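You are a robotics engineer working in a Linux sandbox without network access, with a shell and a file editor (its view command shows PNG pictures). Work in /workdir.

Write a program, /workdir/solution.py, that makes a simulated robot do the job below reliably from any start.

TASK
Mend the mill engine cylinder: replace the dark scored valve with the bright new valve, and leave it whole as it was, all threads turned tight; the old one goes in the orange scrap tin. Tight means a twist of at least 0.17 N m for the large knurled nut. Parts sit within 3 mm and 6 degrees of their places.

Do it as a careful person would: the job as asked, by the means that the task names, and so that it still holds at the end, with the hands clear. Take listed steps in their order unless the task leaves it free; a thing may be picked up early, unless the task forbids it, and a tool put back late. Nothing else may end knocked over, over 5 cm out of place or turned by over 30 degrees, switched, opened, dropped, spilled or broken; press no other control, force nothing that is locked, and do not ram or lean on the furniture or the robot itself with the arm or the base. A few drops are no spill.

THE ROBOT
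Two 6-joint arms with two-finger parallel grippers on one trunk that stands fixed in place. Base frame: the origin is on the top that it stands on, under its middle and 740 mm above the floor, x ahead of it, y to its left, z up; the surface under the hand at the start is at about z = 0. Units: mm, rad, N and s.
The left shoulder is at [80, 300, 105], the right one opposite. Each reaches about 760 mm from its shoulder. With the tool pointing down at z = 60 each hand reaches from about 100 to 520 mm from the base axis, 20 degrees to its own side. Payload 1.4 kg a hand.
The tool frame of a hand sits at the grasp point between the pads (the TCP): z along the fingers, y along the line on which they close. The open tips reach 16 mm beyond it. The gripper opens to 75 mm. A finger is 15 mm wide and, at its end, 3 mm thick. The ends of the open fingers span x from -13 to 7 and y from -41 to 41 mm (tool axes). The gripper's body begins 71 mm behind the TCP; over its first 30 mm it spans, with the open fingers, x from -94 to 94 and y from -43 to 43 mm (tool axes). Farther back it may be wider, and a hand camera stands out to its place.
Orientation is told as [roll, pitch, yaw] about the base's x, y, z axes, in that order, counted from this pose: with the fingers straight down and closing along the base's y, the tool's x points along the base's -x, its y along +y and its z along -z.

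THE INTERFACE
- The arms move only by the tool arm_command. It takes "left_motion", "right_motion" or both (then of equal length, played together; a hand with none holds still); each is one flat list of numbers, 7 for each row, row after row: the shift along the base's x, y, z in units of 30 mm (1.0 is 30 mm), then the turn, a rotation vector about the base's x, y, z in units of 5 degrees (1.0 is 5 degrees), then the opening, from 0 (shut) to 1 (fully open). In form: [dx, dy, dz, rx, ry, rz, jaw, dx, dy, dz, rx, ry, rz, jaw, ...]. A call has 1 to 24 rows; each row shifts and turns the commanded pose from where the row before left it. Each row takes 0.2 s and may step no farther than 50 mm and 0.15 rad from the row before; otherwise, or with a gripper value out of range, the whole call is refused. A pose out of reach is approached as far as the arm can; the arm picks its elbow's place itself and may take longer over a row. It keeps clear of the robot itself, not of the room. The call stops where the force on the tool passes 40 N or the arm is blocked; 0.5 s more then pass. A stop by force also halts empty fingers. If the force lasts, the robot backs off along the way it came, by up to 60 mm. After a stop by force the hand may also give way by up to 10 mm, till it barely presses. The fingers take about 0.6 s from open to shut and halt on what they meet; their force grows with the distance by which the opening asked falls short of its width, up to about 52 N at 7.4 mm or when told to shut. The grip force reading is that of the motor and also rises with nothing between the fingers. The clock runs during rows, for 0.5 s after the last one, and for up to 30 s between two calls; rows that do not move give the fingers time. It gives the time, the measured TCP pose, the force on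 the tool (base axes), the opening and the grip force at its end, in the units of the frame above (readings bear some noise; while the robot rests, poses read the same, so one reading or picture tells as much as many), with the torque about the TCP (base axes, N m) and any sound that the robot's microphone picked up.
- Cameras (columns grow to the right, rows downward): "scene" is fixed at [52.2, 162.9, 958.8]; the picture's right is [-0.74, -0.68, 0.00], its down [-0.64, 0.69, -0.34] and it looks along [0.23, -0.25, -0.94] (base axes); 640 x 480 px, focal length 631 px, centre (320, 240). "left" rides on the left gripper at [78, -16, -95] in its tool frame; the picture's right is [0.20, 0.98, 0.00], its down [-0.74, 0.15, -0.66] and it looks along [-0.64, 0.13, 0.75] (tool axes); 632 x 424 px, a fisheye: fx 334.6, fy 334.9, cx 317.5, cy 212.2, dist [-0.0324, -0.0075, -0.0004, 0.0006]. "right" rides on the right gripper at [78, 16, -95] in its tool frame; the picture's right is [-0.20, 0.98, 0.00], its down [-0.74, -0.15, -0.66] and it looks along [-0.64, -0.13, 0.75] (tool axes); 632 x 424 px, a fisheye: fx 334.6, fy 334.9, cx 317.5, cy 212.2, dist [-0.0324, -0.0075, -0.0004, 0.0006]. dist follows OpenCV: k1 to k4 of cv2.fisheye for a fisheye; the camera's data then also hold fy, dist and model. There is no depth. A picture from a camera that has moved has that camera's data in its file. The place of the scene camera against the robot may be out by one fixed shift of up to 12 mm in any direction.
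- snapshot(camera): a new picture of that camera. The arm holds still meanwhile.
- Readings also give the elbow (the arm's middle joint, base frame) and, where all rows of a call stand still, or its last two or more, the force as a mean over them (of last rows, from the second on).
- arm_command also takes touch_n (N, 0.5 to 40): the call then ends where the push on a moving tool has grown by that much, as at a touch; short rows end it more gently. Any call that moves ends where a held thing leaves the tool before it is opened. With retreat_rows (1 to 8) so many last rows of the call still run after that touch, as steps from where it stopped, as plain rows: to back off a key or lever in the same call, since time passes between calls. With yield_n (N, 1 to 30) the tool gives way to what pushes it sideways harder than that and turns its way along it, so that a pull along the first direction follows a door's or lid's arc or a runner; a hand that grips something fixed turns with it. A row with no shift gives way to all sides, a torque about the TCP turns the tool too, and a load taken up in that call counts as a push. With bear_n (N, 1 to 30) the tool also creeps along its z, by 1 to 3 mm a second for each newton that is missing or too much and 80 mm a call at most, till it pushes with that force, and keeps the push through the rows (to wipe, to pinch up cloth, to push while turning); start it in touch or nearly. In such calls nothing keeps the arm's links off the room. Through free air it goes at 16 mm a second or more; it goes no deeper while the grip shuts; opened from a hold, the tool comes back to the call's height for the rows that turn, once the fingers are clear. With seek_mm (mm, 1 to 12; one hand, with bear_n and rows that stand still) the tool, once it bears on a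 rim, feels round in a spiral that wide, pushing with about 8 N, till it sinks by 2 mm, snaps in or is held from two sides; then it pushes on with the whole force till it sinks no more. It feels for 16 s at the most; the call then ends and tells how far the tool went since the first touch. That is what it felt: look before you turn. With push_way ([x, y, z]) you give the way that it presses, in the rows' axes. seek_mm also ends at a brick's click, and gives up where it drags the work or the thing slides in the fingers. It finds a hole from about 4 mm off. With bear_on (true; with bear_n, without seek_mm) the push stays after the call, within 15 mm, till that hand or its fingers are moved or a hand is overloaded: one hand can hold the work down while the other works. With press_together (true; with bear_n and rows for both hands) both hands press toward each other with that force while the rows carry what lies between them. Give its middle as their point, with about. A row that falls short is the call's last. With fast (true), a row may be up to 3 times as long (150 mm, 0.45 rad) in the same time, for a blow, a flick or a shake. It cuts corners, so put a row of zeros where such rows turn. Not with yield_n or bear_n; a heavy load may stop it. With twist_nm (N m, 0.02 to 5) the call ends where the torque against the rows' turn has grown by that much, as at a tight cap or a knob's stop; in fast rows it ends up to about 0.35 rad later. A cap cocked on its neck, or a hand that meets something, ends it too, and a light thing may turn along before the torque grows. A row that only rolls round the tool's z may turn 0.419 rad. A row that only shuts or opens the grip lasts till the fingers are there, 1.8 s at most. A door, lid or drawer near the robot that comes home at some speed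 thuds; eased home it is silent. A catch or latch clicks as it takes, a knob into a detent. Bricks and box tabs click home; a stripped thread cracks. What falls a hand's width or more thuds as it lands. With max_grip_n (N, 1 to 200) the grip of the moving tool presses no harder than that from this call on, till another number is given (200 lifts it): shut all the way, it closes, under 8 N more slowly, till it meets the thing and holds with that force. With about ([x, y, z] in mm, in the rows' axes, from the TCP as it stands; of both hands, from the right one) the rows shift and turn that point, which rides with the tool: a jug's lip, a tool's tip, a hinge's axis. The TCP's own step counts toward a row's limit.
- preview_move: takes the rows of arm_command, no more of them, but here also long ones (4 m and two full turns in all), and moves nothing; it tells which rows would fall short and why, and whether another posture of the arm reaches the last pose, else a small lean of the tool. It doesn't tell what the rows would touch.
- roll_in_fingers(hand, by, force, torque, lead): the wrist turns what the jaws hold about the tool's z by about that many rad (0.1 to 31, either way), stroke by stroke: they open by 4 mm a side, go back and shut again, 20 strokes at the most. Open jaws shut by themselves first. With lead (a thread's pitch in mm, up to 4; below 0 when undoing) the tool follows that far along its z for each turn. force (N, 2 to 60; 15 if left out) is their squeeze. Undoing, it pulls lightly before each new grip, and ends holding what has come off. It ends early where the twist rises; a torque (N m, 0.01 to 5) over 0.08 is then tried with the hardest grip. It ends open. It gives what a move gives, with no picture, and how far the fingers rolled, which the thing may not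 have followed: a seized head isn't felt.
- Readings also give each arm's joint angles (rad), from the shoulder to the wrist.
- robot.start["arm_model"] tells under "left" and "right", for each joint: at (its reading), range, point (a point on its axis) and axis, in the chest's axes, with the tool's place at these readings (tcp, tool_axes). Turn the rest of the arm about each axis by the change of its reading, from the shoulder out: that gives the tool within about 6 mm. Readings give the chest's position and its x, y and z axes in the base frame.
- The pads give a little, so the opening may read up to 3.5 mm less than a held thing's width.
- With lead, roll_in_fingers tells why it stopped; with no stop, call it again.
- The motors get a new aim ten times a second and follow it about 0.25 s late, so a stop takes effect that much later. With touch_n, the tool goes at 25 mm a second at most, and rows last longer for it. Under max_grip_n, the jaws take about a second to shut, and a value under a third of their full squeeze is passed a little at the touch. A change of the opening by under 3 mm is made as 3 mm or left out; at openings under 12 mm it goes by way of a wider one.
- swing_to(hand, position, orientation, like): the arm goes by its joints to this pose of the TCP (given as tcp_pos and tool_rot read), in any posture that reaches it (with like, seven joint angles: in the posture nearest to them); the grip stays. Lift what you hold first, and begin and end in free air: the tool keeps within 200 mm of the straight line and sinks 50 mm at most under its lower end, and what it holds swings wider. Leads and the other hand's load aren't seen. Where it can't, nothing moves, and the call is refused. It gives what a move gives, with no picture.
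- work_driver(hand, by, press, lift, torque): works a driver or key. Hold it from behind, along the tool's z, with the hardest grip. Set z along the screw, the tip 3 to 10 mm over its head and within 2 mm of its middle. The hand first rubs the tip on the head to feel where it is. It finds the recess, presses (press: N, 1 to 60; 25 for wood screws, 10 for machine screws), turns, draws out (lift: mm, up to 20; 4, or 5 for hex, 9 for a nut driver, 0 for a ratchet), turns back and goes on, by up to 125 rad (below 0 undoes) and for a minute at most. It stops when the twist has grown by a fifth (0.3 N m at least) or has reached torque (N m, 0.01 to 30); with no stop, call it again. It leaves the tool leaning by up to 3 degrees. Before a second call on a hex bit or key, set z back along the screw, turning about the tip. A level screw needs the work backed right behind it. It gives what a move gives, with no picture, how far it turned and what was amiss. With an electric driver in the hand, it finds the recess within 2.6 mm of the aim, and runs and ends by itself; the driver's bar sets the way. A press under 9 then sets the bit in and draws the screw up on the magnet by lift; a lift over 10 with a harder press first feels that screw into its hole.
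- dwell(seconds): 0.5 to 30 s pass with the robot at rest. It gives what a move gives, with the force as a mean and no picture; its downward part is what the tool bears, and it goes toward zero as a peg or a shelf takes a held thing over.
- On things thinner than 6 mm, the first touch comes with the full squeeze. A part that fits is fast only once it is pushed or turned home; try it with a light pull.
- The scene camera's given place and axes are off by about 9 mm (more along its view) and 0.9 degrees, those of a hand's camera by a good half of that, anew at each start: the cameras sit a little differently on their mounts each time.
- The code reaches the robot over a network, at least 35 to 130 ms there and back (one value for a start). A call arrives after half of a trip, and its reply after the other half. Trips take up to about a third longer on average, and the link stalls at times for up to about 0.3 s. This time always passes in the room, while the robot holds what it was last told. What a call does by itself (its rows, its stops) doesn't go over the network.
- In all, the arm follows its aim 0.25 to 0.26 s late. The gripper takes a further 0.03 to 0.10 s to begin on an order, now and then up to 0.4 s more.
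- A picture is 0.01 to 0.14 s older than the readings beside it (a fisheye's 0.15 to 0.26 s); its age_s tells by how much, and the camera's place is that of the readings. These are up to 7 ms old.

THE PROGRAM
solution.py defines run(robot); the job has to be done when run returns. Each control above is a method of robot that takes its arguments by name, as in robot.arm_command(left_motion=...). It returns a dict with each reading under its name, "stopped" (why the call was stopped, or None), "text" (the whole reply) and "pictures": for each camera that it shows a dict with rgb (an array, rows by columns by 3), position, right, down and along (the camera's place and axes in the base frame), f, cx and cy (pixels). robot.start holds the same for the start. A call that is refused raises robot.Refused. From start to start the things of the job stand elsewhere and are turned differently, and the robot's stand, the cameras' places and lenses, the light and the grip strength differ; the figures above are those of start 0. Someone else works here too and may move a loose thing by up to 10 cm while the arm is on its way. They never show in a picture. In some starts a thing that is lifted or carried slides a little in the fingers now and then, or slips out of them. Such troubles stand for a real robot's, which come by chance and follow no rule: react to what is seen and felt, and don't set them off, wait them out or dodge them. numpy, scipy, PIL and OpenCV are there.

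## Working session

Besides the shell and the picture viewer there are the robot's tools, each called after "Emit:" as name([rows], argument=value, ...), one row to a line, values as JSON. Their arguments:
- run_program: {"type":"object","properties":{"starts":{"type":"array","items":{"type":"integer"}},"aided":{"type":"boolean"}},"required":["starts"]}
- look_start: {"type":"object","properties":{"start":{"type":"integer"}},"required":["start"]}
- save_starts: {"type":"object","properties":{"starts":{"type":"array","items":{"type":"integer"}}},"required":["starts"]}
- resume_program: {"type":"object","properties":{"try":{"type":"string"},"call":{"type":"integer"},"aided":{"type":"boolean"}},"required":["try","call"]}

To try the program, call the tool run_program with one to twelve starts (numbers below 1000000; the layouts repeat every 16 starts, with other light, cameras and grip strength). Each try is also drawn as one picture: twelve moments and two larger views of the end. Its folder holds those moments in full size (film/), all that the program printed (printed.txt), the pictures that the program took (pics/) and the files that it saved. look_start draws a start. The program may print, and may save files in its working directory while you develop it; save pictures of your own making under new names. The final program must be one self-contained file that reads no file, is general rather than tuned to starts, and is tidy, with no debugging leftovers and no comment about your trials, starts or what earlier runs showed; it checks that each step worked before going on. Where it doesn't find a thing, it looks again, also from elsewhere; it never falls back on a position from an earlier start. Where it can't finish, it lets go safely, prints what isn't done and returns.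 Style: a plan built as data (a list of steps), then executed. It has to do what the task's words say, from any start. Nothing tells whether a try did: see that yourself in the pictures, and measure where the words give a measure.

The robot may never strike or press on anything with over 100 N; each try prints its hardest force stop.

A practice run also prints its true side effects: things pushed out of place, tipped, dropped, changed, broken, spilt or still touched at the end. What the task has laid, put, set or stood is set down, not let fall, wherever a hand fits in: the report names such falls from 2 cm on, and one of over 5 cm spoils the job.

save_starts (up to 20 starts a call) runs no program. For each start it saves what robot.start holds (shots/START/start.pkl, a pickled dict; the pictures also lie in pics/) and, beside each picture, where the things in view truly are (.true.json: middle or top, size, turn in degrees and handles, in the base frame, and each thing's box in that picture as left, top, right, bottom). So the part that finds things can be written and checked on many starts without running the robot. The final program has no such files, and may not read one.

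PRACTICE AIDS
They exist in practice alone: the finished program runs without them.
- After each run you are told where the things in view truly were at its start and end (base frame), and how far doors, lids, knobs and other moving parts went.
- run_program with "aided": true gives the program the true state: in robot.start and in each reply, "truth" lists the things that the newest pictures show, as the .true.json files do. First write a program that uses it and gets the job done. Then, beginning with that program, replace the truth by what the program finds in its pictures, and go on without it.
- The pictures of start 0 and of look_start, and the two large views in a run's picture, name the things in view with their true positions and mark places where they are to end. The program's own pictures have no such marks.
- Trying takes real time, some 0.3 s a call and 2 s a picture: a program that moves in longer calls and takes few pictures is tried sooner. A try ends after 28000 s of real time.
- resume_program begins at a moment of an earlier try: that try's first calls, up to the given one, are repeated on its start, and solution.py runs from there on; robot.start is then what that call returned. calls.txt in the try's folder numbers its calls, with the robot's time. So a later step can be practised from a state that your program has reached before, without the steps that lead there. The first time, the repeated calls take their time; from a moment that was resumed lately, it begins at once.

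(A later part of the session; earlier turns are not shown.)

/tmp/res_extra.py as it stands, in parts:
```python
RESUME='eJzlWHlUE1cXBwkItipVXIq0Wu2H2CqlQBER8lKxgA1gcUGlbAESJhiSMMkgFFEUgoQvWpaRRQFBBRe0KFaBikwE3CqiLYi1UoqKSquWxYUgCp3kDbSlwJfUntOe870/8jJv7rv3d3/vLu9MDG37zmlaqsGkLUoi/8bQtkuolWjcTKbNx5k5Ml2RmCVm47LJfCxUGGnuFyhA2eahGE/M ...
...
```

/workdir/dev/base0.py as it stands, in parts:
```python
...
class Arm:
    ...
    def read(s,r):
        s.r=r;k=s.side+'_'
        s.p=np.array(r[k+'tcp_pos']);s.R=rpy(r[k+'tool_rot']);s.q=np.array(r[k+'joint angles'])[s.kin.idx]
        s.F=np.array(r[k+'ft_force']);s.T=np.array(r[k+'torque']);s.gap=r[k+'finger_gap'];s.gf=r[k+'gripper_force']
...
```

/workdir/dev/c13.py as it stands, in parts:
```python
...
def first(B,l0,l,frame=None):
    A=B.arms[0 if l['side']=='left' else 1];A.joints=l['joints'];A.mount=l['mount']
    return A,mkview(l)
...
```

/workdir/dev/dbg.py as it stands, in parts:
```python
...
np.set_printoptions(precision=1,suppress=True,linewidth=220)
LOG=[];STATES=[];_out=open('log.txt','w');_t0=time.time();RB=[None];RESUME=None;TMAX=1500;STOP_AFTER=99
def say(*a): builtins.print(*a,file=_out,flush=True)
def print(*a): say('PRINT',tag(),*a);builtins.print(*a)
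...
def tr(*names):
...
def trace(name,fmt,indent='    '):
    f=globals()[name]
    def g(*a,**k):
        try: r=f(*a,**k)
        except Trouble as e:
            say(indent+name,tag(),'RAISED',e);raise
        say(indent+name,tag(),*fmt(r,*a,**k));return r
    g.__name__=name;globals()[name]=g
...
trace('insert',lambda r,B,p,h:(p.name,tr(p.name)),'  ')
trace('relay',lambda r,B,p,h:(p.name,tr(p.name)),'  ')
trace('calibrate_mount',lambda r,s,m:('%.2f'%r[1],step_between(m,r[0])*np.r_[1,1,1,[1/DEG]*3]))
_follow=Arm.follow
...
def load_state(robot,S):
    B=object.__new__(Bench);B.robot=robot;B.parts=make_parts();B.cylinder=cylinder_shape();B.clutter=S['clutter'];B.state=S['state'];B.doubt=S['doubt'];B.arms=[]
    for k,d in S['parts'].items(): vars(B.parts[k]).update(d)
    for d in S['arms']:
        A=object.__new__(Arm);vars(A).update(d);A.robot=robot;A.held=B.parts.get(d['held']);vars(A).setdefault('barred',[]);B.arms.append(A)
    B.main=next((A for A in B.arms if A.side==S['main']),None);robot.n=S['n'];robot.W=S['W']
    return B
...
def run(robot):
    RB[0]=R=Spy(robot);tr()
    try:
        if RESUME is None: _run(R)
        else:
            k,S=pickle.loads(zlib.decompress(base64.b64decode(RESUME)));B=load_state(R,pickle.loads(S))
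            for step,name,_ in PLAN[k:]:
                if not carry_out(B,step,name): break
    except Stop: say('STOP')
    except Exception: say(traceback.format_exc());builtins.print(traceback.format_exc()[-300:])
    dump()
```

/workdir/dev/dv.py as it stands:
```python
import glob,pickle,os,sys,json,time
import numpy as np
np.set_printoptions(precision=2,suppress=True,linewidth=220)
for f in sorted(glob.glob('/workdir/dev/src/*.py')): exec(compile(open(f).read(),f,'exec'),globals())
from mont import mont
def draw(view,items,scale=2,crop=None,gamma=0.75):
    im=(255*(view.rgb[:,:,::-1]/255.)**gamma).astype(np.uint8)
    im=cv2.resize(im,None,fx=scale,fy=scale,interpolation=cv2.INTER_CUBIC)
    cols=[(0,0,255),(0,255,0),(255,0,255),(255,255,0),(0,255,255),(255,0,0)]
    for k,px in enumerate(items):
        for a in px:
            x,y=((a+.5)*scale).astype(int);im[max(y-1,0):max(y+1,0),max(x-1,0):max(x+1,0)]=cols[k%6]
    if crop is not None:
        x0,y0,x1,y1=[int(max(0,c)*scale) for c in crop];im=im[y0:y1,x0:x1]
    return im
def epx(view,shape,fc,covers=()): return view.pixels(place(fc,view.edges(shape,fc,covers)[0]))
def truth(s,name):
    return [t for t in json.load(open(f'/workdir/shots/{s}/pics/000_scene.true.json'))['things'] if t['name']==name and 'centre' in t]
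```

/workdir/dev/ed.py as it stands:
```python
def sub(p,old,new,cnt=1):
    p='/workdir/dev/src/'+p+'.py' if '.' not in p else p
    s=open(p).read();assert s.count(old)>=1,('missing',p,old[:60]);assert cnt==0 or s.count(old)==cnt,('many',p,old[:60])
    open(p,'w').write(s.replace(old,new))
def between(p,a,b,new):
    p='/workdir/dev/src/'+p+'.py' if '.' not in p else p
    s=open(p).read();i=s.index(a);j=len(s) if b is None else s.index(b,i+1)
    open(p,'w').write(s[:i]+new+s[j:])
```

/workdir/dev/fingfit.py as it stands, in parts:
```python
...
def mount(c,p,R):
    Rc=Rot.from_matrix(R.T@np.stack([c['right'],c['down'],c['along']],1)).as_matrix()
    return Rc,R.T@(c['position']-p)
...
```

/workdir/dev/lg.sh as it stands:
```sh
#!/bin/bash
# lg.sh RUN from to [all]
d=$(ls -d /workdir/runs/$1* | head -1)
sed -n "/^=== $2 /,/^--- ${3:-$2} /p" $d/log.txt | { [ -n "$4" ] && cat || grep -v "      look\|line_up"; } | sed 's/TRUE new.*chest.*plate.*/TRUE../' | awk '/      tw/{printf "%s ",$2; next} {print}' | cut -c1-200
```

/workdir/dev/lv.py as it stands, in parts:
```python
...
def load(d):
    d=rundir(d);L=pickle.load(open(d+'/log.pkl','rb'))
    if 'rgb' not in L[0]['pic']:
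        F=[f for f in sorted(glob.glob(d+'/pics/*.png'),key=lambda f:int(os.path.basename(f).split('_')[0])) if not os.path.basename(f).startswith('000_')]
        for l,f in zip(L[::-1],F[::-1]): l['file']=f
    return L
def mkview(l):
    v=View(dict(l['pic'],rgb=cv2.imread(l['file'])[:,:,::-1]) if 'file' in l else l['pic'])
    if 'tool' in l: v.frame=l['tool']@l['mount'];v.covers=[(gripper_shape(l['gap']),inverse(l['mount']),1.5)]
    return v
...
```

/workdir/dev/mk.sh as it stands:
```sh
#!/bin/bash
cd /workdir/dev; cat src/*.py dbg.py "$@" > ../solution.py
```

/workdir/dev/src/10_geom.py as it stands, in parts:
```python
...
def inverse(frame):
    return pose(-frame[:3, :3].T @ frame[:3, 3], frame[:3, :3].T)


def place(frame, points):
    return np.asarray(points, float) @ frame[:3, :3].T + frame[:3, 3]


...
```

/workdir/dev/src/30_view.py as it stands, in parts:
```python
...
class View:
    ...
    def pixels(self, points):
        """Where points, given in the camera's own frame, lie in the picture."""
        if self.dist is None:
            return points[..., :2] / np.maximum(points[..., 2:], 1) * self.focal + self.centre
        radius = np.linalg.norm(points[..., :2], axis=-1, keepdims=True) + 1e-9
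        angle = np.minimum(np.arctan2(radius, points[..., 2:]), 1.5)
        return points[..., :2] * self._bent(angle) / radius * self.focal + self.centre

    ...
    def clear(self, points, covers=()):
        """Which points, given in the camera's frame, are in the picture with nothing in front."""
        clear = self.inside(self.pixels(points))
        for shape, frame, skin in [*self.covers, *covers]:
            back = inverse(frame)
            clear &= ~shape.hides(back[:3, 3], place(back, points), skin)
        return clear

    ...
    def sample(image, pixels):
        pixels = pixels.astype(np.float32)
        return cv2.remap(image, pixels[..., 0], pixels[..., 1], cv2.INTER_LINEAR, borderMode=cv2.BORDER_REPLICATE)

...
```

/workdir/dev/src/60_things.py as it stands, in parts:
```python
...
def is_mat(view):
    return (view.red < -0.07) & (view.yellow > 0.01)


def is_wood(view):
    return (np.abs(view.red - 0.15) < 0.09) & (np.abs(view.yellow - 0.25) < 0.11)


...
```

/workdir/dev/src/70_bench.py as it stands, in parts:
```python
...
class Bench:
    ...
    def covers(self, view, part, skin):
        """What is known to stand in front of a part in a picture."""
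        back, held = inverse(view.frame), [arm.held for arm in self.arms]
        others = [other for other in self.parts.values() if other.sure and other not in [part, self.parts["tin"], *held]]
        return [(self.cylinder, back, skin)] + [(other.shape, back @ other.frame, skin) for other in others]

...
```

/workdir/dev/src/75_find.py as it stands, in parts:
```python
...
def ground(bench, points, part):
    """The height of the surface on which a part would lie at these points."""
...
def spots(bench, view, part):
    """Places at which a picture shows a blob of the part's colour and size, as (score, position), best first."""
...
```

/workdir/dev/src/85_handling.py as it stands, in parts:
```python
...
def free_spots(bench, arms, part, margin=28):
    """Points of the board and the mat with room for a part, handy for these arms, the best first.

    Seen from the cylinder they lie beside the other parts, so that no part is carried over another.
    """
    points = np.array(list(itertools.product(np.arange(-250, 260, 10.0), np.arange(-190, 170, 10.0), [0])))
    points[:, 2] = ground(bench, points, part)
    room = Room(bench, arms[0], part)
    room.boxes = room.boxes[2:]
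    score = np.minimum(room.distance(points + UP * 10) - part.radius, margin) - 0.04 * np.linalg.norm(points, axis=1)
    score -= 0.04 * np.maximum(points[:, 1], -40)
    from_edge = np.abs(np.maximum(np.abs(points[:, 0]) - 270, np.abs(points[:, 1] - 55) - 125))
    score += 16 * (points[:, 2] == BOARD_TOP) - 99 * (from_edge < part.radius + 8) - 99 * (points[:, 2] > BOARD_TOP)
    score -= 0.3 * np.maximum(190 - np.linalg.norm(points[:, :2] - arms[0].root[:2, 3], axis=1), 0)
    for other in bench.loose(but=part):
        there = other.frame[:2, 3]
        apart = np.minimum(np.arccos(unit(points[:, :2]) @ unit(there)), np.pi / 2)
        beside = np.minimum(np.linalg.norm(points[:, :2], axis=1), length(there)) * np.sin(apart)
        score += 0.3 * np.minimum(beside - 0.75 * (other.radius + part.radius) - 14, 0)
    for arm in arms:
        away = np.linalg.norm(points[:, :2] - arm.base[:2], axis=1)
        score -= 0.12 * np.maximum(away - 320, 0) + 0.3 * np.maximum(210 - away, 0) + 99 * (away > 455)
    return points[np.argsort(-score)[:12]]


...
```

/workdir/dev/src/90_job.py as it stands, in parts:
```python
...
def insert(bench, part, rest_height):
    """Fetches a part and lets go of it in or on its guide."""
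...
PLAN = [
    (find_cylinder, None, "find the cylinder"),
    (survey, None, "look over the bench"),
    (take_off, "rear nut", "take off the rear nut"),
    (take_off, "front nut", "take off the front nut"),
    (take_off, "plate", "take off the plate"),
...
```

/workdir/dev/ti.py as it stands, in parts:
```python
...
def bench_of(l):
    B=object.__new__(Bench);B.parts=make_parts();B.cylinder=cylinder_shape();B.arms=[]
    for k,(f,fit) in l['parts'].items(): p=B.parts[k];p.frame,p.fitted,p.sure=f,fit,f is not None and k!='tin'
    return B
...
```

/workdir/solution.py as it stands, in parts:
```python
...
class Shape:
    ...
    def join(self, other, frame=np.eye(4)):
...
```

```bash
cd /workdir/dev; python - <<'E'
exec(open('ed.py').read())
sub('85_handling','score += 0.3 * np.minimum(beside','score += 0.45 * np.minimum(beside')
sub('dbg.py',"vars(A).setdefault('barred',[]);","vars(A).setdefault('barred',[]);vars(A).setdefault('balls',np.array([(x,y,-78,17) for x in (-78,-55,-32,-9) for y in (-45,-15,15,45)]+[(*(A.mount[:3,3]+(6,0,-6)),22),(40,0,-108,14),(-44,0,-120,40),(-44,0,-160,45)]));")
sub('dbg.py',"for step,name,_ in PLAN[k:]:","for step,name,_ in PLAN[START_AT or k:]:")
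sub('dbg.py',"STOP_AFTER=99","STOP_AFTER=99;START_AT=None")
sub('dbg.py',"trace('calibrate_mount'","trace('shove',lambda r,B,p:(p.name,tr(p.name)),'  ')\ntrace('calibrate_mount'")
sub('dbg.py',"trace('relay',lambda r,B,p,h:(p.name,","trace('relay',lambda r,B,p,h:(r,p.name,")
E
cd ../runs; for s in 81 83 95; do echo "## $s"; grep -E "^=== |MONKEY|^  inspect" 018_start$s/log.txt | tail -5 | cut -c1-200; done
```

```text
## 81
  inspect #765 t=826 chest [-197.5   15.    22. ] left [-194.2   14.2   22. ]/46.2/0.0 TRUE chest[-194,14,22]/46/0
=== 9 put_back plate #808 t=870 real 1269
MONKEY #824 t=886 plate [-60.7 122.2 125.3]/55.8/3.1
  inspect #832 t=897 plate [-60.4 121.9  17. ] left [-60.  123.9  17. ]/56.2/0.0 TRUE plate[-59,123,17]/56/180
=== 13 stand_clear None #832 t=897 real 1300
## 83
=== 6 scrap old valve #261 t=338 real 527
  inspect #266 t=347 tin [200.   77.5  23. ] left [200.3  73.3  23. ]/0.1/0.0 TRUE tin[200,75,23]/0/0
MONKEY #278 t=363 old valve [ 66.6  31.6 144.2]/11.5/14.3
  inspect #286 t=374 old valve [67.6 32.2 34.8] left [68.2 22.1 37.3]/-44.3/90.0 TRUE old[68,22,39]/-44/90
=== 13 stand_clear None #286 t=374 real 618
## 95
MONKEY #335 t=473 new valve [ -0.5   0.1 142.6]/0.2/0.1
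  inspect #343 t=484 new valve [-0.4  0.3 90.5] left [ 3.  -0.1 93.2]/-1.4/12.4 TRUE new[3,0,92]/-1/11
  inspect #362 t=512 new valve [ 0.7 -0.7 90.5] left [ 0.4  0.5 90.5]/0.2/0.0 TRUE new[1,0,91]/0/0
=== 8 put_back chest #362 t=512 real 735
=== 13 stand_clear None #362 t=512 real 738
```

```bash
cd /workdir/dev; head -3 ../runs/018_start83/calls.txt; grep -E "^ *286" ../runs/018_start83/calls.txt; grep -E "^--- (5|7)|MONKEY" ../runs/018_start95/log.txt | cut -c1-330; cat > res.py <<'E'
"""res.py RUN:STATESTEP[:STARTAT[:STOPAFTER[:python]]] ...: builds solution.py that resumes there; prints the call numbers."""
import sys,glob,pickle,zlib,base64,os,re
out={}
for spec in sys.argv[1:]:
    if spec.startswith('+'): continue
    run,step,start,stop,code=(spec.split(':',4)+['']*4)[:5]
    d=sorted(glob.glob('/workdir/runs/'+run+'*'))[0]
    k,S=next(s for s in pickle.load(open(d+'/states.pkl','rb')) if s[0]==int(step))
    t=float(re.search(r'^=== %s .* t=(\d+)'%step,open(d+'/log.txt').read(),re.M)[1])
    out[t]=(int(start or k),int(stop or 99),code,S);print(os.path.basename(d),'call',pickle.loads(S)['n'],t)
open('/tmp/res_extra.py','w').write('RESUME=%r\n'%base64.b64encode(zlib.compress(pickle.dumps(out))).decode()+'\n'.join(a[1:] for a in sys.argv[1:] if a.startswith('+'))+'\n')
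os.system('/workdir/dev/mk.sh /tmp/res_extra.py')
E
python - <<'E'
exec(open('ed.py').read())
between('dbg.py',"            k,S=pickle.loads(zlib","                if not carry_out",'''            global STOP_AFTER
            D=pickle.loads(zlib.decompress(base64.b64decode(RESUME)));k,STOP_AFTER,code,S=D[min(D,key=lambda t:abs(t-R.t))];B=load_state(R,pickle.loads(S));P=B.parts;exec(code)
            for step,name,_ in PLAN[k:]:
''')
E
python res.py 018_start83:13:6:6 018_start81:13:9:9 018_start95:13:8:8 "018_start89:8" 2>&1 | tail -5
```

```text
1 0.1 s snapshot
2 3.3 s arm_command
3 4.2 s arm_command
286 374.4 s snapshot
MONKEY #194 t=266 front nut [ 10.2  24.1 145.5]/122.1/0.8
--- 5 True #284 t=389 cyl [251.8 170.6] -90.7 off [  8   6 -17 -34   5  40   0   0   0   0   0   0] TRUE new[159,-111,9]/29/0 chest[5,70,37]/-1/176 plate[-157,18,17]/57/0 nut[0,99,19]/-101/0 nut[-61,99,19]/-35/0 old[0,0,91]/0/0 cyl[0,0,68]/0/0 tin[200,75,23]/0/0
MONKEY #335 t=473 new valve [ -0.5   0.1 142.6]/0.2/0.1
--- 7 True #362 t=512 cyl [254.1 173.7] -89.7 off [ -8   6 -17 -35   6  41   0   0   0   0   0   0] TRUE new[1,0,91]/0/0 chest[5,70,37]/-1/176 plate[-157,18,17]/57/0 nut[0,99,19]/-101/0 nut[-61,99,19]/-35/0 old[202,79,25]/40/0 cyl[0,0,68]/0/0 tin[200,75,23]/0/0
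Traceback (most recent call last):
  File "/workdir/dev/res.py", line 8, in <module>
    k,S=next(s for s in pickle.load(open(d+'/states.pkl','rb')) if s[0]==int(step))
        ~~~~^^^^^^^^^^^^^^^^^^^^^^^^^^^^^^^^^^^^^^^^^^^^^^^^^^^^^^^^^^^^^^^^^^^^^^^
StopIteration
```

```bash
cd /workdir/dev; ./lg.sh 018_start95 5 5 | head -20; python res.py 018_start83:13:6:6 018_start81:13:9:9 018_start95:13:8:8 018_start89:7:7:7 2>&1 | tail -5
```

```text
=== 5 take_off chest #253 t=350 real 536
    close_on #263 t=362 l p[ -0.3   0.3 100.9] z[-0.1 -0.1] yaw-0 F[ 1. -1.  1.] Tz0.03 gap49.8/50 TRUE chest[0,0,92]/0/0
  grasp #275 t=374 chest l p[  2.9   2.3 156.6] z[ 0.1 -0.1] yaw-0 F[ 0.  1. -4.] Tz-0.01 gap49.8/50 TRUE chest[3,2,148]/0/0
   !#276 stopped in row 4 (left hand): the held thing left the tool; the commanded pose is now the measured one ['stopped in row 4 (left hand): the held thing left the tool; the commanded pose is now 
  put_down #276 t=376 RAISED the chest slipped out of the fingers
PRINT #276 t=376 take_off: the chest slipped out of the fingers
    let_go #277 t=377 l p[ -6.6  21.5 169.8] z[1.6 3.3] yaw5 F[-0.  0. -0.] Tz0.01 gap17.9/0
    work_out_pose #284 t=389 2 [ 5.3 70.1 35.8]/-0.9/3.5 0.88 sup 225
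  inspect #284 t=389 chest [-5.8 22.1 92. ] left [ 5.3 70.1 35.8]/-0.9/0.0 TRUE chest[5,70,37]/-1/176
--- 5 True #284 t=389 cyl [251.8 170.6] -90.7 off [  8   6 -17 -34   5  40   0   0   0   0   0   0] TRUE..
018_start83 call 286 374.0
018_start81 call 832 897.0
018_start95 call 362 512.0
018_start89 call 389 459.0
```

Emit:
resume_program(try="018_start83", call=286, aided=true)

```text
start 83: the program ran to its end; ended at 479 s after 65 calls; force stops 0; side effects: none; picture: runs/019_start83/film.png
truly, at the start (base frame, mm): bright new valve middle [204.0, 56.0, 9.0], turned -177.0 degrees; blue valve chest middle [290.0, 75.0, 92.0], turned -90.0 degrees; bright chest plate middle [290.0, 75.0, 107.0], turned -90.0 degrees; large knurled nut middle [290.0, 104.0, 118.0], turned -90.0 degrees; large knurled nut middle [290.0, 46.0, 118.0], turned -90.0 degrees; orange scrap tin top [365.0, -125.0, 16.0], turned -90.0 degrees; orange scrap tin middle [365.0, -125.0, 23.0], turned -90.0 degrees; valve repair board middle [345.0, 75.0, 6.0], turned -90.0 degrees; blue mill cylinder middle [290.0, 75.0, 68.0], turned -90.0 degrees; yellow duster middle [329.0, 556.0, 13.0], its own corners [[216.0, 480.0, 1.0], [433.0, 486.0, 1.0], [429.0, 641.0, 1.0], [228.0, 640.0, 1.0]], 40% lying open; valve leaflet middle [619.0, 103.0, 133.0], turned -89.0 degrees
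truly, at the end (base frame, mm): blue valve chest middle [289.0, 284.0, 22.0], turned -42.0 degrees; large knurled nut middle [289.0, 193.0, 19.0], turned -154.0 degrees; dark scored valve middle [375.0, -136.0, 27.0], turned 37.0 degrees; orange scrap tin top [365.0, -125.0, 16.0], turned -90.0 degrees; orange scrap tin middle [365.0, -125.0, 23.0], turned -90.0 degrees; valve repair board middle [345.0, 75.0, 6.0], turned -90.0 degrees; blue mill cylinder middle [290.0, 75.0, 68.0], turned -90.0 degrees; valve leaflet middle [619.0, 103.0, 133.0], turned -89.0 degrees
```

Emit:
resume_program(try="018_start95", call=362, aided=true)

```text
start 95: the program ran to its end; ended at 1479 s after 600 calls; force stops 0; side effects: none; picture: runs/020_start95/film.png
truly, at the start (base frame, mm): blue valve chest middle [240.0, 175.0, 92.0], turned -90.0 degrees; bright chest plate middle [240.0, 175.0, 107.0], turned -90.0 degrees; large knurled nut middle [240.0, 204.0, 118.0], turned -90.0 degrees; large knurled nut middle [240.0, 146.0, 118.0], turned -90.0 degrees; valve leaflet middle [554.0, 300.0, 133.0], turned -88.0 degrees; valve repair board middle [295.0, 175.0, 6.0], turned -90.0 degrees; blue mill cylinder middle [240.0, 175.0, 68.0], turned -90.0 degrees; orange scrap tin middle [315.0, -25.0, 23.0], turned -90.0 degrees; yellow duster middle [279.0, 656.0, 13.0], its own corners [[166.0, 580.0, 1.0], [383.0, 586.0, 1.0], [379.0, 741.0, 1.0], [178.0, 740.0, 1.0]], 40% lying open
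truly, at the end (base frame, mm): bright new valve middle [240.0, 174.0, 91.0], turned -90.0 degrees; blue valve chest middle [331.0, 112.0, 22.0], turned -87.0 degrees; bright chest plate middle [258.0, 332.0, 17.0], turned -33.0 degrees; large knurled nut middle [343.0, 171.0, 19.0], turned 171.0 degrees; large knurled nut middle [339.0, 236.0, 19.0], turned -125.0 degrees; dark scored valve middle [319.0, -27.0, 25.0], turned -50.0 degrees; orange scrap tin top [315.0, -25.0, 16.0], turned -90.0 degrees; valve repair board middle [295.0, 175.0, 6.0], turned -90.0 degrees; blue mill cylinder middle [240.0, 175.0, 68.0], turned -90.0 degrees; orange scrap tin middle [315.0, -25.0, 23.0], turned -90.0 degrees; valve leaflet middle [554.0, 300.0, 133.0], turned -88.0 degrees
put_back: the chest is nowhere to be seen
put_back: the chest is nowhere to be seen
put_back: the chest is nowhere to be seen
put_back: the chest is nowhere to be seen
put_back: the chest is nowhere to be seen
put_back: the chest is nowhere to be seen
put_back: the chest is nowhere to be seen
put_back: the chest is nowhere to be seen
```

Emit:
resume_program(try="018_start81", call=832, aided=true)

```text
start 81: the program ran to its end; ended at 966 s after 62 calls; force stops 0; side effects: none; picture: runs/021_start81/film.png
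truly, at the start (base frame, mm): bright new valve middle [191.0, -72.0, 21.0], turned -36.0 degrees; blue valve chest middle [240.0, 125.0, 92.0], turned -90.0 degrees; bright chest plate middle [240.0, 125.0, 107.0], turned -90.0 degrees; large knurled nut middle [240.0, 154.0, 118.0], turned -90.0 degrees; large knurled nut middle [240.0, 96.0, 118.0], turned -90.0 degrees; orange scrap tin top [315.0, -75.0, 16.0], turned -90.0 degrees; valve repair board middle [295.0, 125.0, 6.0], turned -90.0 degrees; valve leaflet middle [556.0, 118.0, 133.0], turned -88.0 degrees; blue mill cylinder middle [240.0, 125.0, 68.0], turned -90.0 degrees; orange scrap tin middle [315.0, -75.0, 23.0], turned -90.0 degrees; yellow duster middle [279.0, 606.0, 13.0], its own corners [[166.0, 530.0, 1.0], [383.0, 536.0, 1.0], [379.0, 691.0, 1.0], [178.0, 690.0, 1.0]], 40% lying open
truly, at the end (base frame, mm): blue valve chest middle [240.0, 125.0, 92.0], turned -90.0 degrees; bright chest plate middle [240.0, 125.0, 107.0], turned -90.0 degrees; large knurled nut middle [340.0, 304.0, 19.0], turned -140.0 degrees; large knurled nut middle [261.0, 243.0, 19.0], turned -145.0 degrees; dark scored valve middle [315.0, -79.0, 25.0], turned -56.0 degrees; orange scrap tin top [315.0, -75.0, 16.0], turned -90.0 degrees; blue mill cylinder middle [240.0, 125.0, 68.0], turned -90.0 degrees; valve repair board middle [295.0, 125.0, 6.0], turned -90.0 degrees; orange scrap tin middle [315.0, -75.0, 23.0], turned -90.0 degrees; valve leaflet middle [556.0, 118.0, 133.0], turned -88.0 degrees
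```

```bash
cd /workdir/dev; ./lg.sh 019 6 6 | grep -v "watch\|touch_down\|let_go" | head -24;  ./lg.sh 020 8 8 | grep -v "watch\|touch_down\|let_go" | head -40
```

```text
=== 6 scrap old valve #286 t=374 real 420
    calibrate_mount #294 t=390 0.82 [-10.   -6.3   2.8   0.1  -0.1   0.4]
    close_on #316 t=419 r p[72.4 27.5 52.5] z[-16.9 -17.3] yaw46 F[1. 1. 0.] Tz0.00 gap23.0/50 TRUE old[67,23,39]/-44/90
  grasp #318 t=420 old valve r p[73.2 27.2 94.2] z[-16.6 -17.8] yaw46 F[ 1.  0. -1.] Tz-0.06 gap23.0/50 TRUE old[68,21,79]/-44/90
  put_down #325 t=435 r p[145.8 -45.6  85. ] z[16.3 17.9] yaw-132 F[-0.  0.  0.] Tz0.02 gap37.0/0 TRUE..
  relay #325 t=435 True old valve TRUE old[149,-40,23]/137/90
    work_out_pose #331 t=451 2 [149.6 -40.1  23.1]/137.3/90.0 0.59 sup 59
  inspect #331 t=451 old valve [149.4 -40.8  20.5] left [149.6 -40.1  23. ]/137.3/90.0 TRUE old[149,-40,23]/137/90
    close_on #342 t=466 l p[150.3 -40.   37.8] z[0.2 0. ] yaw48 F[ 1. -1. -0.] Tz0.03 gap23.0/50 TRUE old[150,-40,23]/137/90
  grasp #344 t=468 old valve l p[149.7 -40.6  77.8] z[0.9 0.5] yaw48 F[-1.  1. -2.] Tz0.01 gap23.0/50 TRUE old[149,-40,63]/137/89
  put_down #350 t=478 l p[201.5  76.   91.3] z[20.4 15.6] yaw37 F[-0.  0.  1.] Tz0.00 gap37.0/0 TRUE..
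--- 6 True #351 t=478 cyl [296.7  64.7] -93.0 off [ 40   4 -16 -51   3 -12 -68   9   8  49 -39  -9] TRUE..
=== 8 put_back chest #362 t=512 real 687
  relay #362 t=512 False chest TRUE chest[5,70,37]/-1/176
  relay #362 t=512 False rear nut TRUE nut[0,99,19]/-101/0 nut[-61,99,19]/-35/0
  shove #373 t=529 chest TRUE chest[33,82,30]/8/167
    work_out_pose #378 t=539 2 [33.3 82.3 29.6]/8.2/12.2 0.85 sup 178
  inspect #378 t=539 chest [39.9 90.1 22. ] left [33.3 82.3 29.6]/8.2/12.2 TRUE chest[33,82,30]/8/167
  inspect #380 t=545 rear nut [-1.3 99.  18.5] None [-1.3 99.  18.5]/55.9/0.0 TRUE nut[4,101,20]/-99/13 nut[-61,99,19]/-35/0
  relay #380 t=545 False chest TRUE chest[33,82,30]/8/167
  shove #389 t=561 chest TRUE chest[63,91,22]/3/180
  inspect #398 t=576 chest [ 68.  102.3  22. ] None [ 68.  102.3  29.6]/8.2/12.2 TRUE chest[63,91,22]/3/180
  inspect #425 t=618 chest [82.5 97.5 22. ] None [ 68.  102.3  29.6]/8.2/12.2 TRUE chest[63,91,22]/3/180
  inspect #433 t=624 chest [55.  97.5 22. ] None [ 68.  102.3  29.6]/8.2/12.2 TRUE chest[63,91,22]/3/180
    calibrate_mount #441 t=637 0.75 [ 0.5  7.1 -1.2 -0.1  0.4  0. ]
  insert #465 t=681 RAISED the chest is nowhere to be seen
PRINT #465 t=681 put_back: the chest is nowhere to be seen
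  inspect #476 t=704 chest [ 68.  102.3  22. ] None [ 68.  102.3  29.6]/8.2/12.2 TRUE chest[63,91,22]/3/180
  inspect #503 t=745 chest [82.5 97.5 22. ] None [ 68.  102.3  29.6]/8.2/12.2 TRUE chest[63,91,22]/3/180
  inspect #511 t=751 chest [52.5 97.5 22. ] None [ 68.  102.3  29.6]/8.2/12.2 TRUE chest[63,91,22]/3/180
  inspect #538 t=801 chest [40. 90. 22.] None [ 68.  102.3  29.6]/8.2/12.2 TRUE chest[63,91,22]/3/180
PRINT #538 t=801 put_back: the chest is nowhere to be seen
  inspect #546 t=812 chest [ 68.  102.3  22. ] None [ 68.  102.3  29.6]/8.2/12.2 TRUE chest[63,91,22]/3/180
  inspect #573 t=854 chest [52.5 97.5 22. ] None [ 68.  102.3  29.6]/8.2/12.2 TRUE chest[63,91,22]/3/180
  inspect #581 t=860 chest [82.5 97.5 22. ] None [ 68.  102.3  29.6]/8.2/12.2 TRUE chest[63,91,22]/3/180
  inspect #609 t=912 chest [37.5 92.5 22. ] None [ 68.  102.3  29.6]/8.2/12.2 TRUE chest[63,91,22]/3/180
PRINT #609 t=912 put_back: the chest is nowhere to be seen
  inspect #617 t=924 chest [ 68.  102.3  22. ] None [ 68.  102.3  29.6]/8.2/12.2 TRUE chest[63,91,22]/3/180
  inspect #644 t=972 chest [82.5 97.5 22. ] None [ 68.  102.3  29.6]/8.2/12.2 TRUE chest[63,91,22]/3/180
  inspect #652 t=978 chest [52.5 97.5 22. ] None [ 68.  102.3  29.6]/8.2/12.2 TRUE chest[63,91,22]/3/180
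  inspect #680 t=1030 chest [37.5 92.5 22. ] None [ 68.  102.3  29.6]/8.2/12.2 TRUE chest[63,91,22]/3/180
PRINT #680 t=1030 put_back: the chest is nowhere to be seen
  inspect #688 t=1043 chest [ 68.  102.3  22. ] None [ 68.  102.3  29.6]/8.2/12.2 TRUE chest[63,91,22]/3/180
  inspect #715 t=1084 chest [82.5 97.5 22. ] None [ 68.  102.3  29.6]/8.2/12.2 TRUE chest[63,91,22]/3/180
  inspect #723 t=1090 chest [55.  97.5 22. ] None [ 68.  102.3  29.6]/8.2/12.2 TRUE chest[63,91,22]/3/180
  inspect #751 t=1142 chest [37.5 92.5 22. ] None [ 68.  102.3  29.6]/8.2/12.2 TRUE chest[63,91,22]/3/180
PRINT #751 t=1142 put_back: the chest is nowhere to be seen
  inspect #759 t=1154 chest [ 68.  102.3  22. ] None [ 68.  102.3  29.6]/8.2/12.2 TRUE chest[63,91,22]/3/180
  inspect #786 t=1202 chest [80.  97.5 22. ] None [ 68.  102.3  29.6]/8.2/12.2 TRUE chest[63,91,22]/3/180
  inspect #794 t=1208 chest [55.  97.5 22. ] None [ 68.  102.3  29.6]/8.2/12.2 TRUE chest[63,91,22]/3/180
  inspect #821 t=1256 chest [37.5 92.5 22. ] None [ 68.  102.3  29.6]/8.2/12.2 TRUE chest[63,91,22]/3/180
PRINT #821 t=1256 put_back: the chest is nowhere to be seen
```

```bash
cd /workdir/dev; cat ti.py | head -40; cat insp.py | head -20; grep -n "look #39[0-9]" ../runs/020_start95/log.txt | cut -c1-100
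```

```text
from lv import *
import re
def cases(pats,names):
    for d in sorted(sum([glob.glob('/workdir/runs/'+a+'*') for a in pats],[])):
        L=load(d);W=None
        for line in open(d+'/log.txt'):
            m=re.match(r'    work_out_pose #(\d+) t=\d+ (\d)',line)
            if m: W=(int(m[1]),int(m[2]))
            m=re.match(r'  inspect #(\d+) t=\d+ (.*?) \[',line)
            if m and W and W[0]==int(m[1]) and any(n in m[2] for n in names):
                yield d,W[0],m[2],[l for l in L if l['n']<=W[0] and 'parts' in l][-W[1]:],line
def bench_of(l):
    B=object.__new__(Bench);B.parts=make_parts();B.cylinder=cylinder_shape();B.arms=[]
    for k,(f,fit) in l['parts'].items(): p=B.parts[k];p.frame,p.fitted,p.sure=f,fit,f is not None and k!='tin'
    return B
if __name__=='__main__':
  seen={}
  for d,n,name,S,line in cases(sys.argv[1].split(','),sys.argv[2].split(',')):
    seen[d,name]=seen.get((d,name),0)+1
    if seen[d,name]>3: continue
    B=bench_of(S[-1]);p=B.parts[name];V=[mkview(l) for l in S]
    T=[np.array(t[:4],float).tolist()+[t[4]] for t in re.findall(r'\w+\[(-?\d+),(-?\d+),(-?\d+)\]/(-?\d+)/(\w+)',line.split('TRUE')[-1])]
    if not T: continue
    t=min(T,key=lambda t:length(t[:3]-S[-1]['tool'][:3,3]))
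    P=[min((s[1] for s in spots(B,v,p)),key=lambda s:length(s-S[-1]['tool'][:3,3]*(1,1,0)),default=np.zeros(3)) for v in V]
    t0=time.time();r=work_out_pose(B,V,p,P);t0=time.time()-t0;rv=work_out_pose(B,V,B.parts['rear nut' if 'valve' in name else 'new valve'],P) if p.radius<20 else r
    print(d[-11:],n,name[:9],len(V),'ag %.2f sup %.0f | riv %.2f %.0f | sh %.2f'%(r[1],r[2],rv[1],rv[2],max(colour_share(v,p,r[0])[0] for v in V)),'err %.0f'%length(r[0][:3,3]-t[:3]),'dyaw %.0f'%(wrapped(yaw_of(r[0])-t[3]*DEG,np.pi)/DEG),'tilt %.0f/%s'%(np.arccos(r[0][2,2])/DEG,t[4]),'%.1fs'%t0,flush=True)
import sys,re,glob,numpy as np
for d in sorted(sum([glob.glob('/workdir/runs/'+a+'*') for a in sys.argv[1:]],[])):
    W=[]
    for l in open(d+'/log.txt'):
        if l.startswith('    work_out_pose'):
            m=re.search(r'\[([^\]]*)\]/(\S+)/(\S+) (\S+)(.*)',l);W.append((np.array(m[1].split(),float),float(m[2]),float(m[3]),float(m[4]),m[5]))
        elif l.startswith('  inspect') and 'RAISED' not in l:
            if W:
                name=re.search(r't=\d+ (.*?) \[',l)[1];T=re.findall(r'\w+\[(-?\d+),(-?\d+),(-?\d+)\]/(-?\d+)/(\w+)',l.split('TRUE')[-1]) if 'TRUE' in l else []
                e=min([(np.linalg.norm(np.array(t[:3],float)-W[0][0]),t) for t in T],default=(-1,None))
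                acc=' left ' in l or ' right ' in l
                if W[0][3]<0.6 or not acc or e[0]>5: print(d[-11:],l.split()[1],name,'OK ' if acc else 'rej',[w[3] for w in W],W[0][4],'err %.0f'%e[0],'yaw %.0f tilt %.0f'%W[0][1:3],e[1] and e[1][3:])
            W=[]
19:      look #392 t=566 l 0.63 at [ 67.8 101.3  91.4] moved [-1.1  0.2 -0.5]
20:      look #394 t=570 l 0.66 at [86.8 92.7 92.3] moved [ 2.2 -0.7  0.4]
21:      look #396 t=575 l 0.67 at [43.7 94.7 90.1] moved [-2.6  0.3 -0.4]
22:      look #398 t=576 l 0.61 at [84.9 94.1 91.1] moved [ 0.3  0.  -0.1]
```

```bash
cd /workdir/dev; python lv.py 020 392,394,396,398 1 - nomarks
```

```text
(no output)
```

View /tmp/a.png

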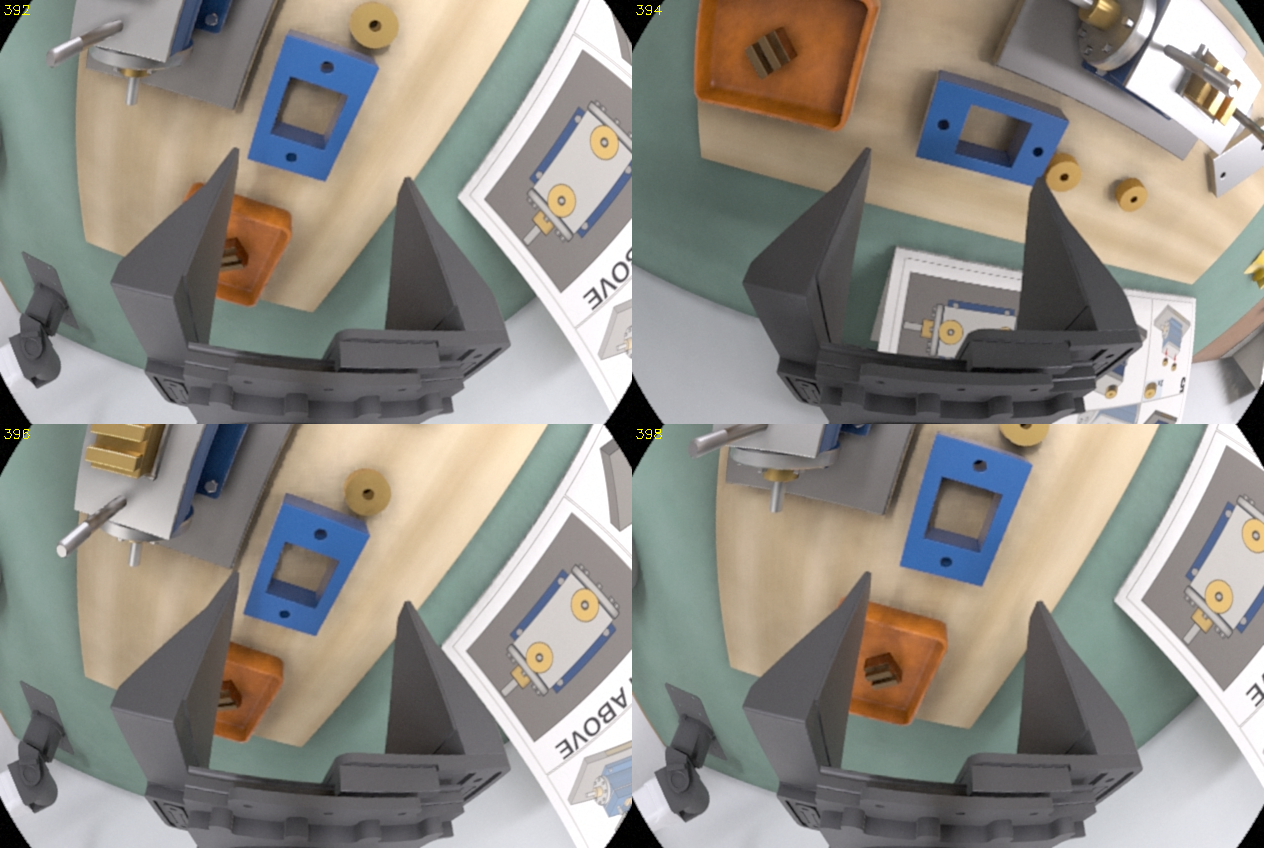

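```bash
cd /workdir/dev; python - <<'E'
exec(open('ed.py').read())
between('75_find','def spots(','def resting_axes','''def spots(bench, view, part):
    """Places at which a picture shows a blob of the part's colour and size, as (score, position), best first."""
    def blurred(image, width):
        return cv2.GaussianBlur(image, (0, 0), width * part.radius / cell)

    cell = 2.5
    points = np.moveaxis(np.mgrid[-390:390:cell, -400:195:cell, 0:1][..., 0], 0, -1)
    points[..., 2] = ground(bench, points, part) + part.half[2]
    local = place(inverse(view.frame), points)
    likeness = np.where(is_mat(view) | is_wood(view), 0, 0.3) + 0.7 * part.colour(view)
    likeness = view.sample(likeness.astype(np.float32), view.pixels(local))
    some = likeness > 0
    likeness[some] *= view.clear(local[some], bench.covers(view, part, 2.5))
    score = 2 * (blurred(likeness, 0.45) - blurred(likeness, 1.2))
    peaks = (score > 0.12) & (score >= cv2.dilate(score, np.ones((int(2.2 * part.radius / cell),) * 2)))
    middles = blurred(likeness[..., None] ** 3 * points, 0.8)[peaks] / blurred(likeness ** 3, 0.8)[peaks][:, None]
    middles[:, 2] = points[peaks][:, 2]
    return sorted(zip(score[peaks], middles), key=lambda spot: -spot[0])


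''')
E
cat > /tmp/t1.py <<'E'
import sys;sys.path.insert(0,'/workdir/dev')
from ti import *
d=glob.glob('/workdir/runs/020*')[0]
for l in load(d):
    if l['n'] in(392,394,396,398,378,380):
        B=bench_of(l);v=mkview(l)
        for n in('chest','rear nut'):
            B.parts['chest'].sure=l['n']==380;B.parts['rear nut'].sure=False
            print(l['n'],n,[(round(float(a),2),b.round().tolist()) for a,b in spots(B,v,B.parts[n])[:3]])
E
python /tmp/t1.py
```

```text
378 chest [(0.61, [39.0, 88.0, 22.0]), (0.25, [223.0, 94.0, 22.0]), (0.25, [169.0, 87.0, 22.0])]
378 rear nut [(0.33, [-137.0, -31.0, 18.0]), (0.3, [-60.0, 43.0, 33.0]), (0.3, [-29.0, -15.0, 88.0])]
380 chest [(0.73, [22.0, 82.0, 22.0]), (0.3, [374.0, -160.0, 10.0])]
380 rear nut [(0.28, [171.0, 115.0, 18.0]), (0.28, [59.0, 37.0, 33.0]), (0.28, [154.0, 110.0, 18.0])]
392 chest [(0.68, [76.0, 92.0, 22.0]), (0.33, [375.0, -169.0, 10.0]), (0.21, [228.0, 102.0, 22.0])]
392 rear nut [(1.09, [4.0, 104.0, 18.0]), (0.25, [28.0, 14.0, 88.0]), (0.23, [99.0, 110.0, 18.0])]
394 chest [(0.66, [53.0, 94.0, 22.0]), (0.28, [228.0, 89.0, 22.0]), (0.12, [-383.0, 115.0, 10.0])]
394 rear nut [(1.04, [2.0, 103.0, 18.0]), (0.31, [-60.0, 42.0, 33.0]), (0.3, [27.0, -14.0, 88.0])]
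396 chest [(0.72, [76.0, 93.0, 22.0]), (0.33, [375.0, -170.0, 10.0]), (0.19, [128.0, 96.0, 22.0])]
396 rear nut [(1.15, [3.0, 103.0, 18.0]), (0.28, [238.0, 98.0, 18.0]), (0.27, [26.0, -12.0, 88.0])]
398 chest [(0.63, [56.0, 91.0, 22.0]), (0.33, [375.0, -169.0, 10.0]), (0.26, [242.0, 94.0, 22.0])]
398 rear nut [(0.76, [11.0, 108.0, 18.0]), (0.25, [290.0, 77.0, 6.0]), (0.25, [290.0, 108.0, 6.0])]
```

```bash
cd /workdir/dev; python - <<'E'
exec(open('ed.py').read())
sub('75_find','blurred(likeness[..., None] ** 3 * points, 0.8)[peaks] / blurred(likeness ** 3, 0.8)[peaks][:, None]','blurred(likeness[..., None] ** 3 * points, 1.2)[peaks] / blurred(likeness ** 3, 1.2)[peaks][:, None]')
E
python /tmp/t1.py | cut -c1-60;  python res.py 018_start95:13:8:8 018_start89:7:7:7 "018_start80:9:9:9:P['plate'].sure=False" 018_start85:9:9:9 2>&1 | tail -5
```

```text
378 chest [(0.61, [35.0, 87.0, 22.0]), (0.25, [202.0, 92.0, 
378 rear nut [(0.33, [-137.0, -31.0, 18.0]), (0.3, [-56.0, 4
380 chest [(0.73, [26.0, 82.0, 22.0]), (0.3, [373.0, -160.0,
380 rear nut [(0.28, [168.0, 114.0, 18.0]), (0.28, [56.0, 37
392 chest [(0.68, [72.0, 91.0, 22.0]), (0.33, [375.0, -169.0
392 rear nut [(1.09, [4.0, 104.0, 18.0]), (0.25, [30.0, 17.0
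394 chest [(0.66, [57.0, 94.0, 22.0]), (0.28, [192.0, 90.0, 
394 rear nut [(1.04, [2.0, 103.0, 18.0]), (0.31, [-56.0, 42.
396 chest [(0.72, [71.0, 92.0, 22.0]), (0.33, [374.0, -170.0
396 rear nut [(1.15, [4.0, 103.0, 18.0]), (0.28, [235.0, 100
398 chest [(0.63, [62.0, 91.0, 22.0]), (0.33, [375.0, -169.0
398 rear nut [(0.76, [11.0, 107.0, 18.0]), (0.25, [287.0, 81
018_start95 call 362 512.0
018_start89 call 389 459.0
018_start80 call 442 591.0
018_start85 call 668 846.0
```

Emit:
resume_program(try="018_start95", call=362, aided=true)

```text
start 95: the program ran to its end; ended at 748 s after 156 calls; force stops 0; side effects: none; picture: runs/022_start95/film.png
truly, at the start (base frame, mm): blue valve chest middle [240.0, 175.0, 92.0], turned -90.0 degrees; bright chest plate middle [240.0, 175.0, 107.0], turned -90.0 degrees; large knurled nut middle [240.0, 204.0, 118.0], turned -90.0 degrees; large knurled nut middle [240.0, 146.0, 118.0], turned -90.0 degrees; valve leaflet middle [554.0, 300.0, 133.0], turned -88.0 degrees; valve repair board middle [295.0, 175.0, 6.0], turned -90.0 degrees; blue mill cylinder middle [240.0, 175.0, 68.0], turned -90.0 degrees; orange scrap tin middle [315.0, -25.0, 23.0], turned -90.0 degrees; yellow duster middle [279.0, 656.0, 13.0], its own corners [[166.0, 580.0, 1.0], [383.0, 586.0, 1.0], [379.0, 741.0, 1.0], [178.0, 740.0, 1.0]], 40% lying open
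truly, at the end (base frame, mm): bright new valve middle [240.0, 174.0, 91.0], turned -90.0 degrees; blue valve chest middle [239.0, 175.0, 92.0], turned -90.0 degrees; bright chest plate middle [258.0, 332.0, 17.0], turned -33.0 degrees; large knurled nut middle [340.0, 158.0, 25.0], turned -180.0 degrees; large knurled nut middle [339.0, 236.0, 19.0], turned -125.0 degrees; dark scored valve middle [319.0, -27.0, 25.0], turned -50.0 degrees; orange scrap tin top [315.0, -25.0, 16.0], turned -90.0 degrees; blue mill cylinder middle [240.0, 175.0, 68.0], turned -90.0 degrees; valve repair board middle [295.0, 175.0, 6.0], turned -90.0 degrees; orange scrap tin middle [315.0, -25.0, 23.0], turned -90.0 degrees; valve leaflet middle [554.0, 300.0, 133.0], turned -88.0 degrees
put_back: the chest does not go in
```

```bash
cd /workdir/dev; ./lg.sh 022 8 8 all | grep -v "line_up\|let_go" | cut -c1-190 | sed -n '1,200p' | awk '/grasp/{f=1} f' | head -50
```

```text
  grasp #410 t=610 chest l p[66.4 90.8 65.4] z[-0.6 -1. ] yaw3 F[ 0.  1. -5.] Tz-0.01 gap49.8/50 TRUE chest[66,90,56]/3/179
      look #412 t=614 l 0.74 at [  5.2  -1.1 153.6] moved [ 2.  -1.2 -0.3] held 0.77 [0.3 0.1 9.4] [ 0.2 -0.1]
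      look #414 t=616 l 0.73 at [  2.7  -0.4 141.5] moved [-0.1 -0.2 -0. ] held 0.78 [0.3 0.1 9.5] [ 0.2 -0.1]
      look #423 t=623 l 0.73 at [  0.1   0.5 143.9] moved [-0.2  0.8 -0.1] held 0.76 [0.4 0.2 9.4] [ 0.3 -0.1]
    touch_down #435 t=635 -3.5 l p[  1.6   0.1 132.9] z[-0.2 -0.2] yaw-0 F[ 1. -0. -4.] Tz0.00 gap49.8/50 [  1.2   0.2 123.5]/-0.0/0.2 TRUE chest[0,0,124]/0/180
      look #436 t=635 l 0.73 at [  1.3  -0.3 133.1] moved [-0.3 -0.4  0.2] held -1.00 [0.4 0.2 9.4] [ 0.3 -0.1]
    touch_down #442 t=645 5.2 l p[  2.    0.2 106.6] z[0.1 0.2] yaw0 F[ 1. -3.  5.] Tz0.03 gap49.8/50 [ 1.6  0.4 97.2]/0.1/0.5 TRUE chest[0,0,94]/0/178
      look #455 t=662 l 0.49 at [-208.9  120.1   74.3] moved [-0.6 -0.1  3.1] held 0.85 [ 0.6  0.2 14.1] [2.8 0. ]
    touch_down #457 t=665 1.0 l p[-208.8  120.5   38.8] z[-0.  -0.3] yaw57 F[ 2. -1.  3.] Tz0.03 gap49.8/50 [-209.4  120.    24.7]/57.0/2.6 TRUE chest[-205,120,24]/57/178
  put_down #459 t=668 l p[-207.7  116.7   86.1] z[ 0.1 -1. ] yaw57 F[ 2. -1.  0.] Tz0.07 gap63.8/0 TRUE..
  insert #459 t=668 RAISED the chest does not go in
PRINT #459 t=668 put_back: the chest does not go in
      look #462 t=670 l 0.56 at [-208.   118.5   92.3] moved [ 1.3  0.5 -0.6]
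      look #464 t=675 l 0.65 at [-202.5  130.2   91. ] moved [ 1.6  0.8 -3.6]
    work_out_pose #464 t=675 2 [-206.4  119.    19.6]/56.9/0.6 0.91 sup 216
  inspect #464 t=675 chest [-209.4  120.    22. ] left [-206.4  119.    22. ]/56.9/0.0 TRUE chest[-205,120,22]/57/180
      look #466 t=682 l 0.67 at [-157.2   18.8   89.3] moved [-0.7  0.1 -1.2]
      look #468 t=686 l 0.83 at [-143.7   15.4   87.3] moved [ 1.9 -0.2  0.6]
    work_out_pose #468 t=686 2 [-157.3   17.9   16.6]/56.8/0.3 0.74 sup 97
  inspect #468 t=686 plate [-157.8   18.    17. ] left [-157.3   17.9   17. ]/56.8/0.0 TRUE plate[-157,18,17]/57/0
      look #471 t=694 l 0.75 at [-207.3  118.3   80.1] moved [-1.6 -0.6 -0.6]
    watch #471 t=694 chest [-204.8  120.3   21.3]/56.6/0.6 TRUE chest[-205,120,22]/57/180
      look #473 t=696 l 0.46 at [-207.1  119.2   55.9] moved [-3.6 -1.3  0.8]
    watch #473 t=696 chest [-208.7  119.4   22.5]/57.1/0.4 TRUE chest[-205,120,22]/57/180
      look #476 t=699 l 0.52 at [-208.5  121.    33.6] moved [1.  0.  0.5]
    watch #476 t=699 chest [-209.4  119.4   22.5]/57.1/0.5 TRUE chest[-205,120,22]/57/180
    close_on #479 t=702 l p[-209.2  119.5   30.4] z[-0.1  0.2] yaw57 F[1. 0. 0.] Tz0.00 gap49.8/50 TRUE chest[-205,120,22]/57/180
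      look #481 t=704 l 0.48 at [-209.2  117.6   66.9] moved [-0.6  1.1  0.5] held 0.82 [0.7 0.1 8.2] [-0.   0.2]
  grasp #481 t=704 chest l p[-209.2  117.6   66.9] z[ 0.1 -0.8] yaw57 F[-1.  0. -6.] Tz0.02 gap49.8/50 TRUE chest[-205,118,57]/57/179
      look #483 t=709 l 0.75 at [  4.7  -4.3 149.7] moved [ 1.  -0.5 -2. ] held 0.77 [0.8 0.  8.1] [0.  0.2]
      look #485 t=711 l 0.73 at [  3.2  -0.5 140.9] moved [ 0.2 -0.3 -0.3] held 0.78 [0.7 0.1 8.1] [0.  0.2]
      look #494 t=718 l 0.74 at [  1.3  -0.2 143.2] moved [0.1 0.3 0.3] held 0.78 [0.7 0.1 8.1] [0.1 0.2]
    touch_down #507 t=732 -5.1 l p[  2.5  -0.4 130.1] z[0.4 0.1] yaw-0 F[ 0. -0. -3.] Tz0.01 gap49.8/50 [  1.9  -0.3 121.9]/-0.3/0.4 TRUE chest[0,0,123]/0/180
      look #508 t=732 l 0.73 at [  1.2  -0.3 130. ] moved [-1.3  0.1 -0.1] held -1.00 [0.7 0.1 8.1] [0.1 0.2]
    touch_down #513 t=740 -0.7 l p[ 1.5  0.1 99.4] z[0.3 0.3] yaw0 F[-1. -0.  2.] Tz0.04 gap49.8/50 [ 0.8  0.2 91.2]/0.2/0.4 TRUE chest[0,-1,92]/0/180
  insert #514 t=741 chest TRUE chest[0,-1,92]/0/180
      look #516 t=743 l 0.54 at [ -1.2  -2.  129.1] moved [-0.9  0.6 -0.1]
      look #518 t=747 l 0.64 at [  3.2  -0.1 153.2] moved [ 1.5 -1.4  1.2]
    seating_error #518 t=747 0.26 [-0.4 -0.6 91.4]/0.1/0.4 TRUE chest[0,-1,92]/0/180
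--- 8 True #518 t=747 cyl [255.  176.2] -89.2 off [-19   3 -14 -35   5  39   0   0   0   0   0   0] TRUE..
```

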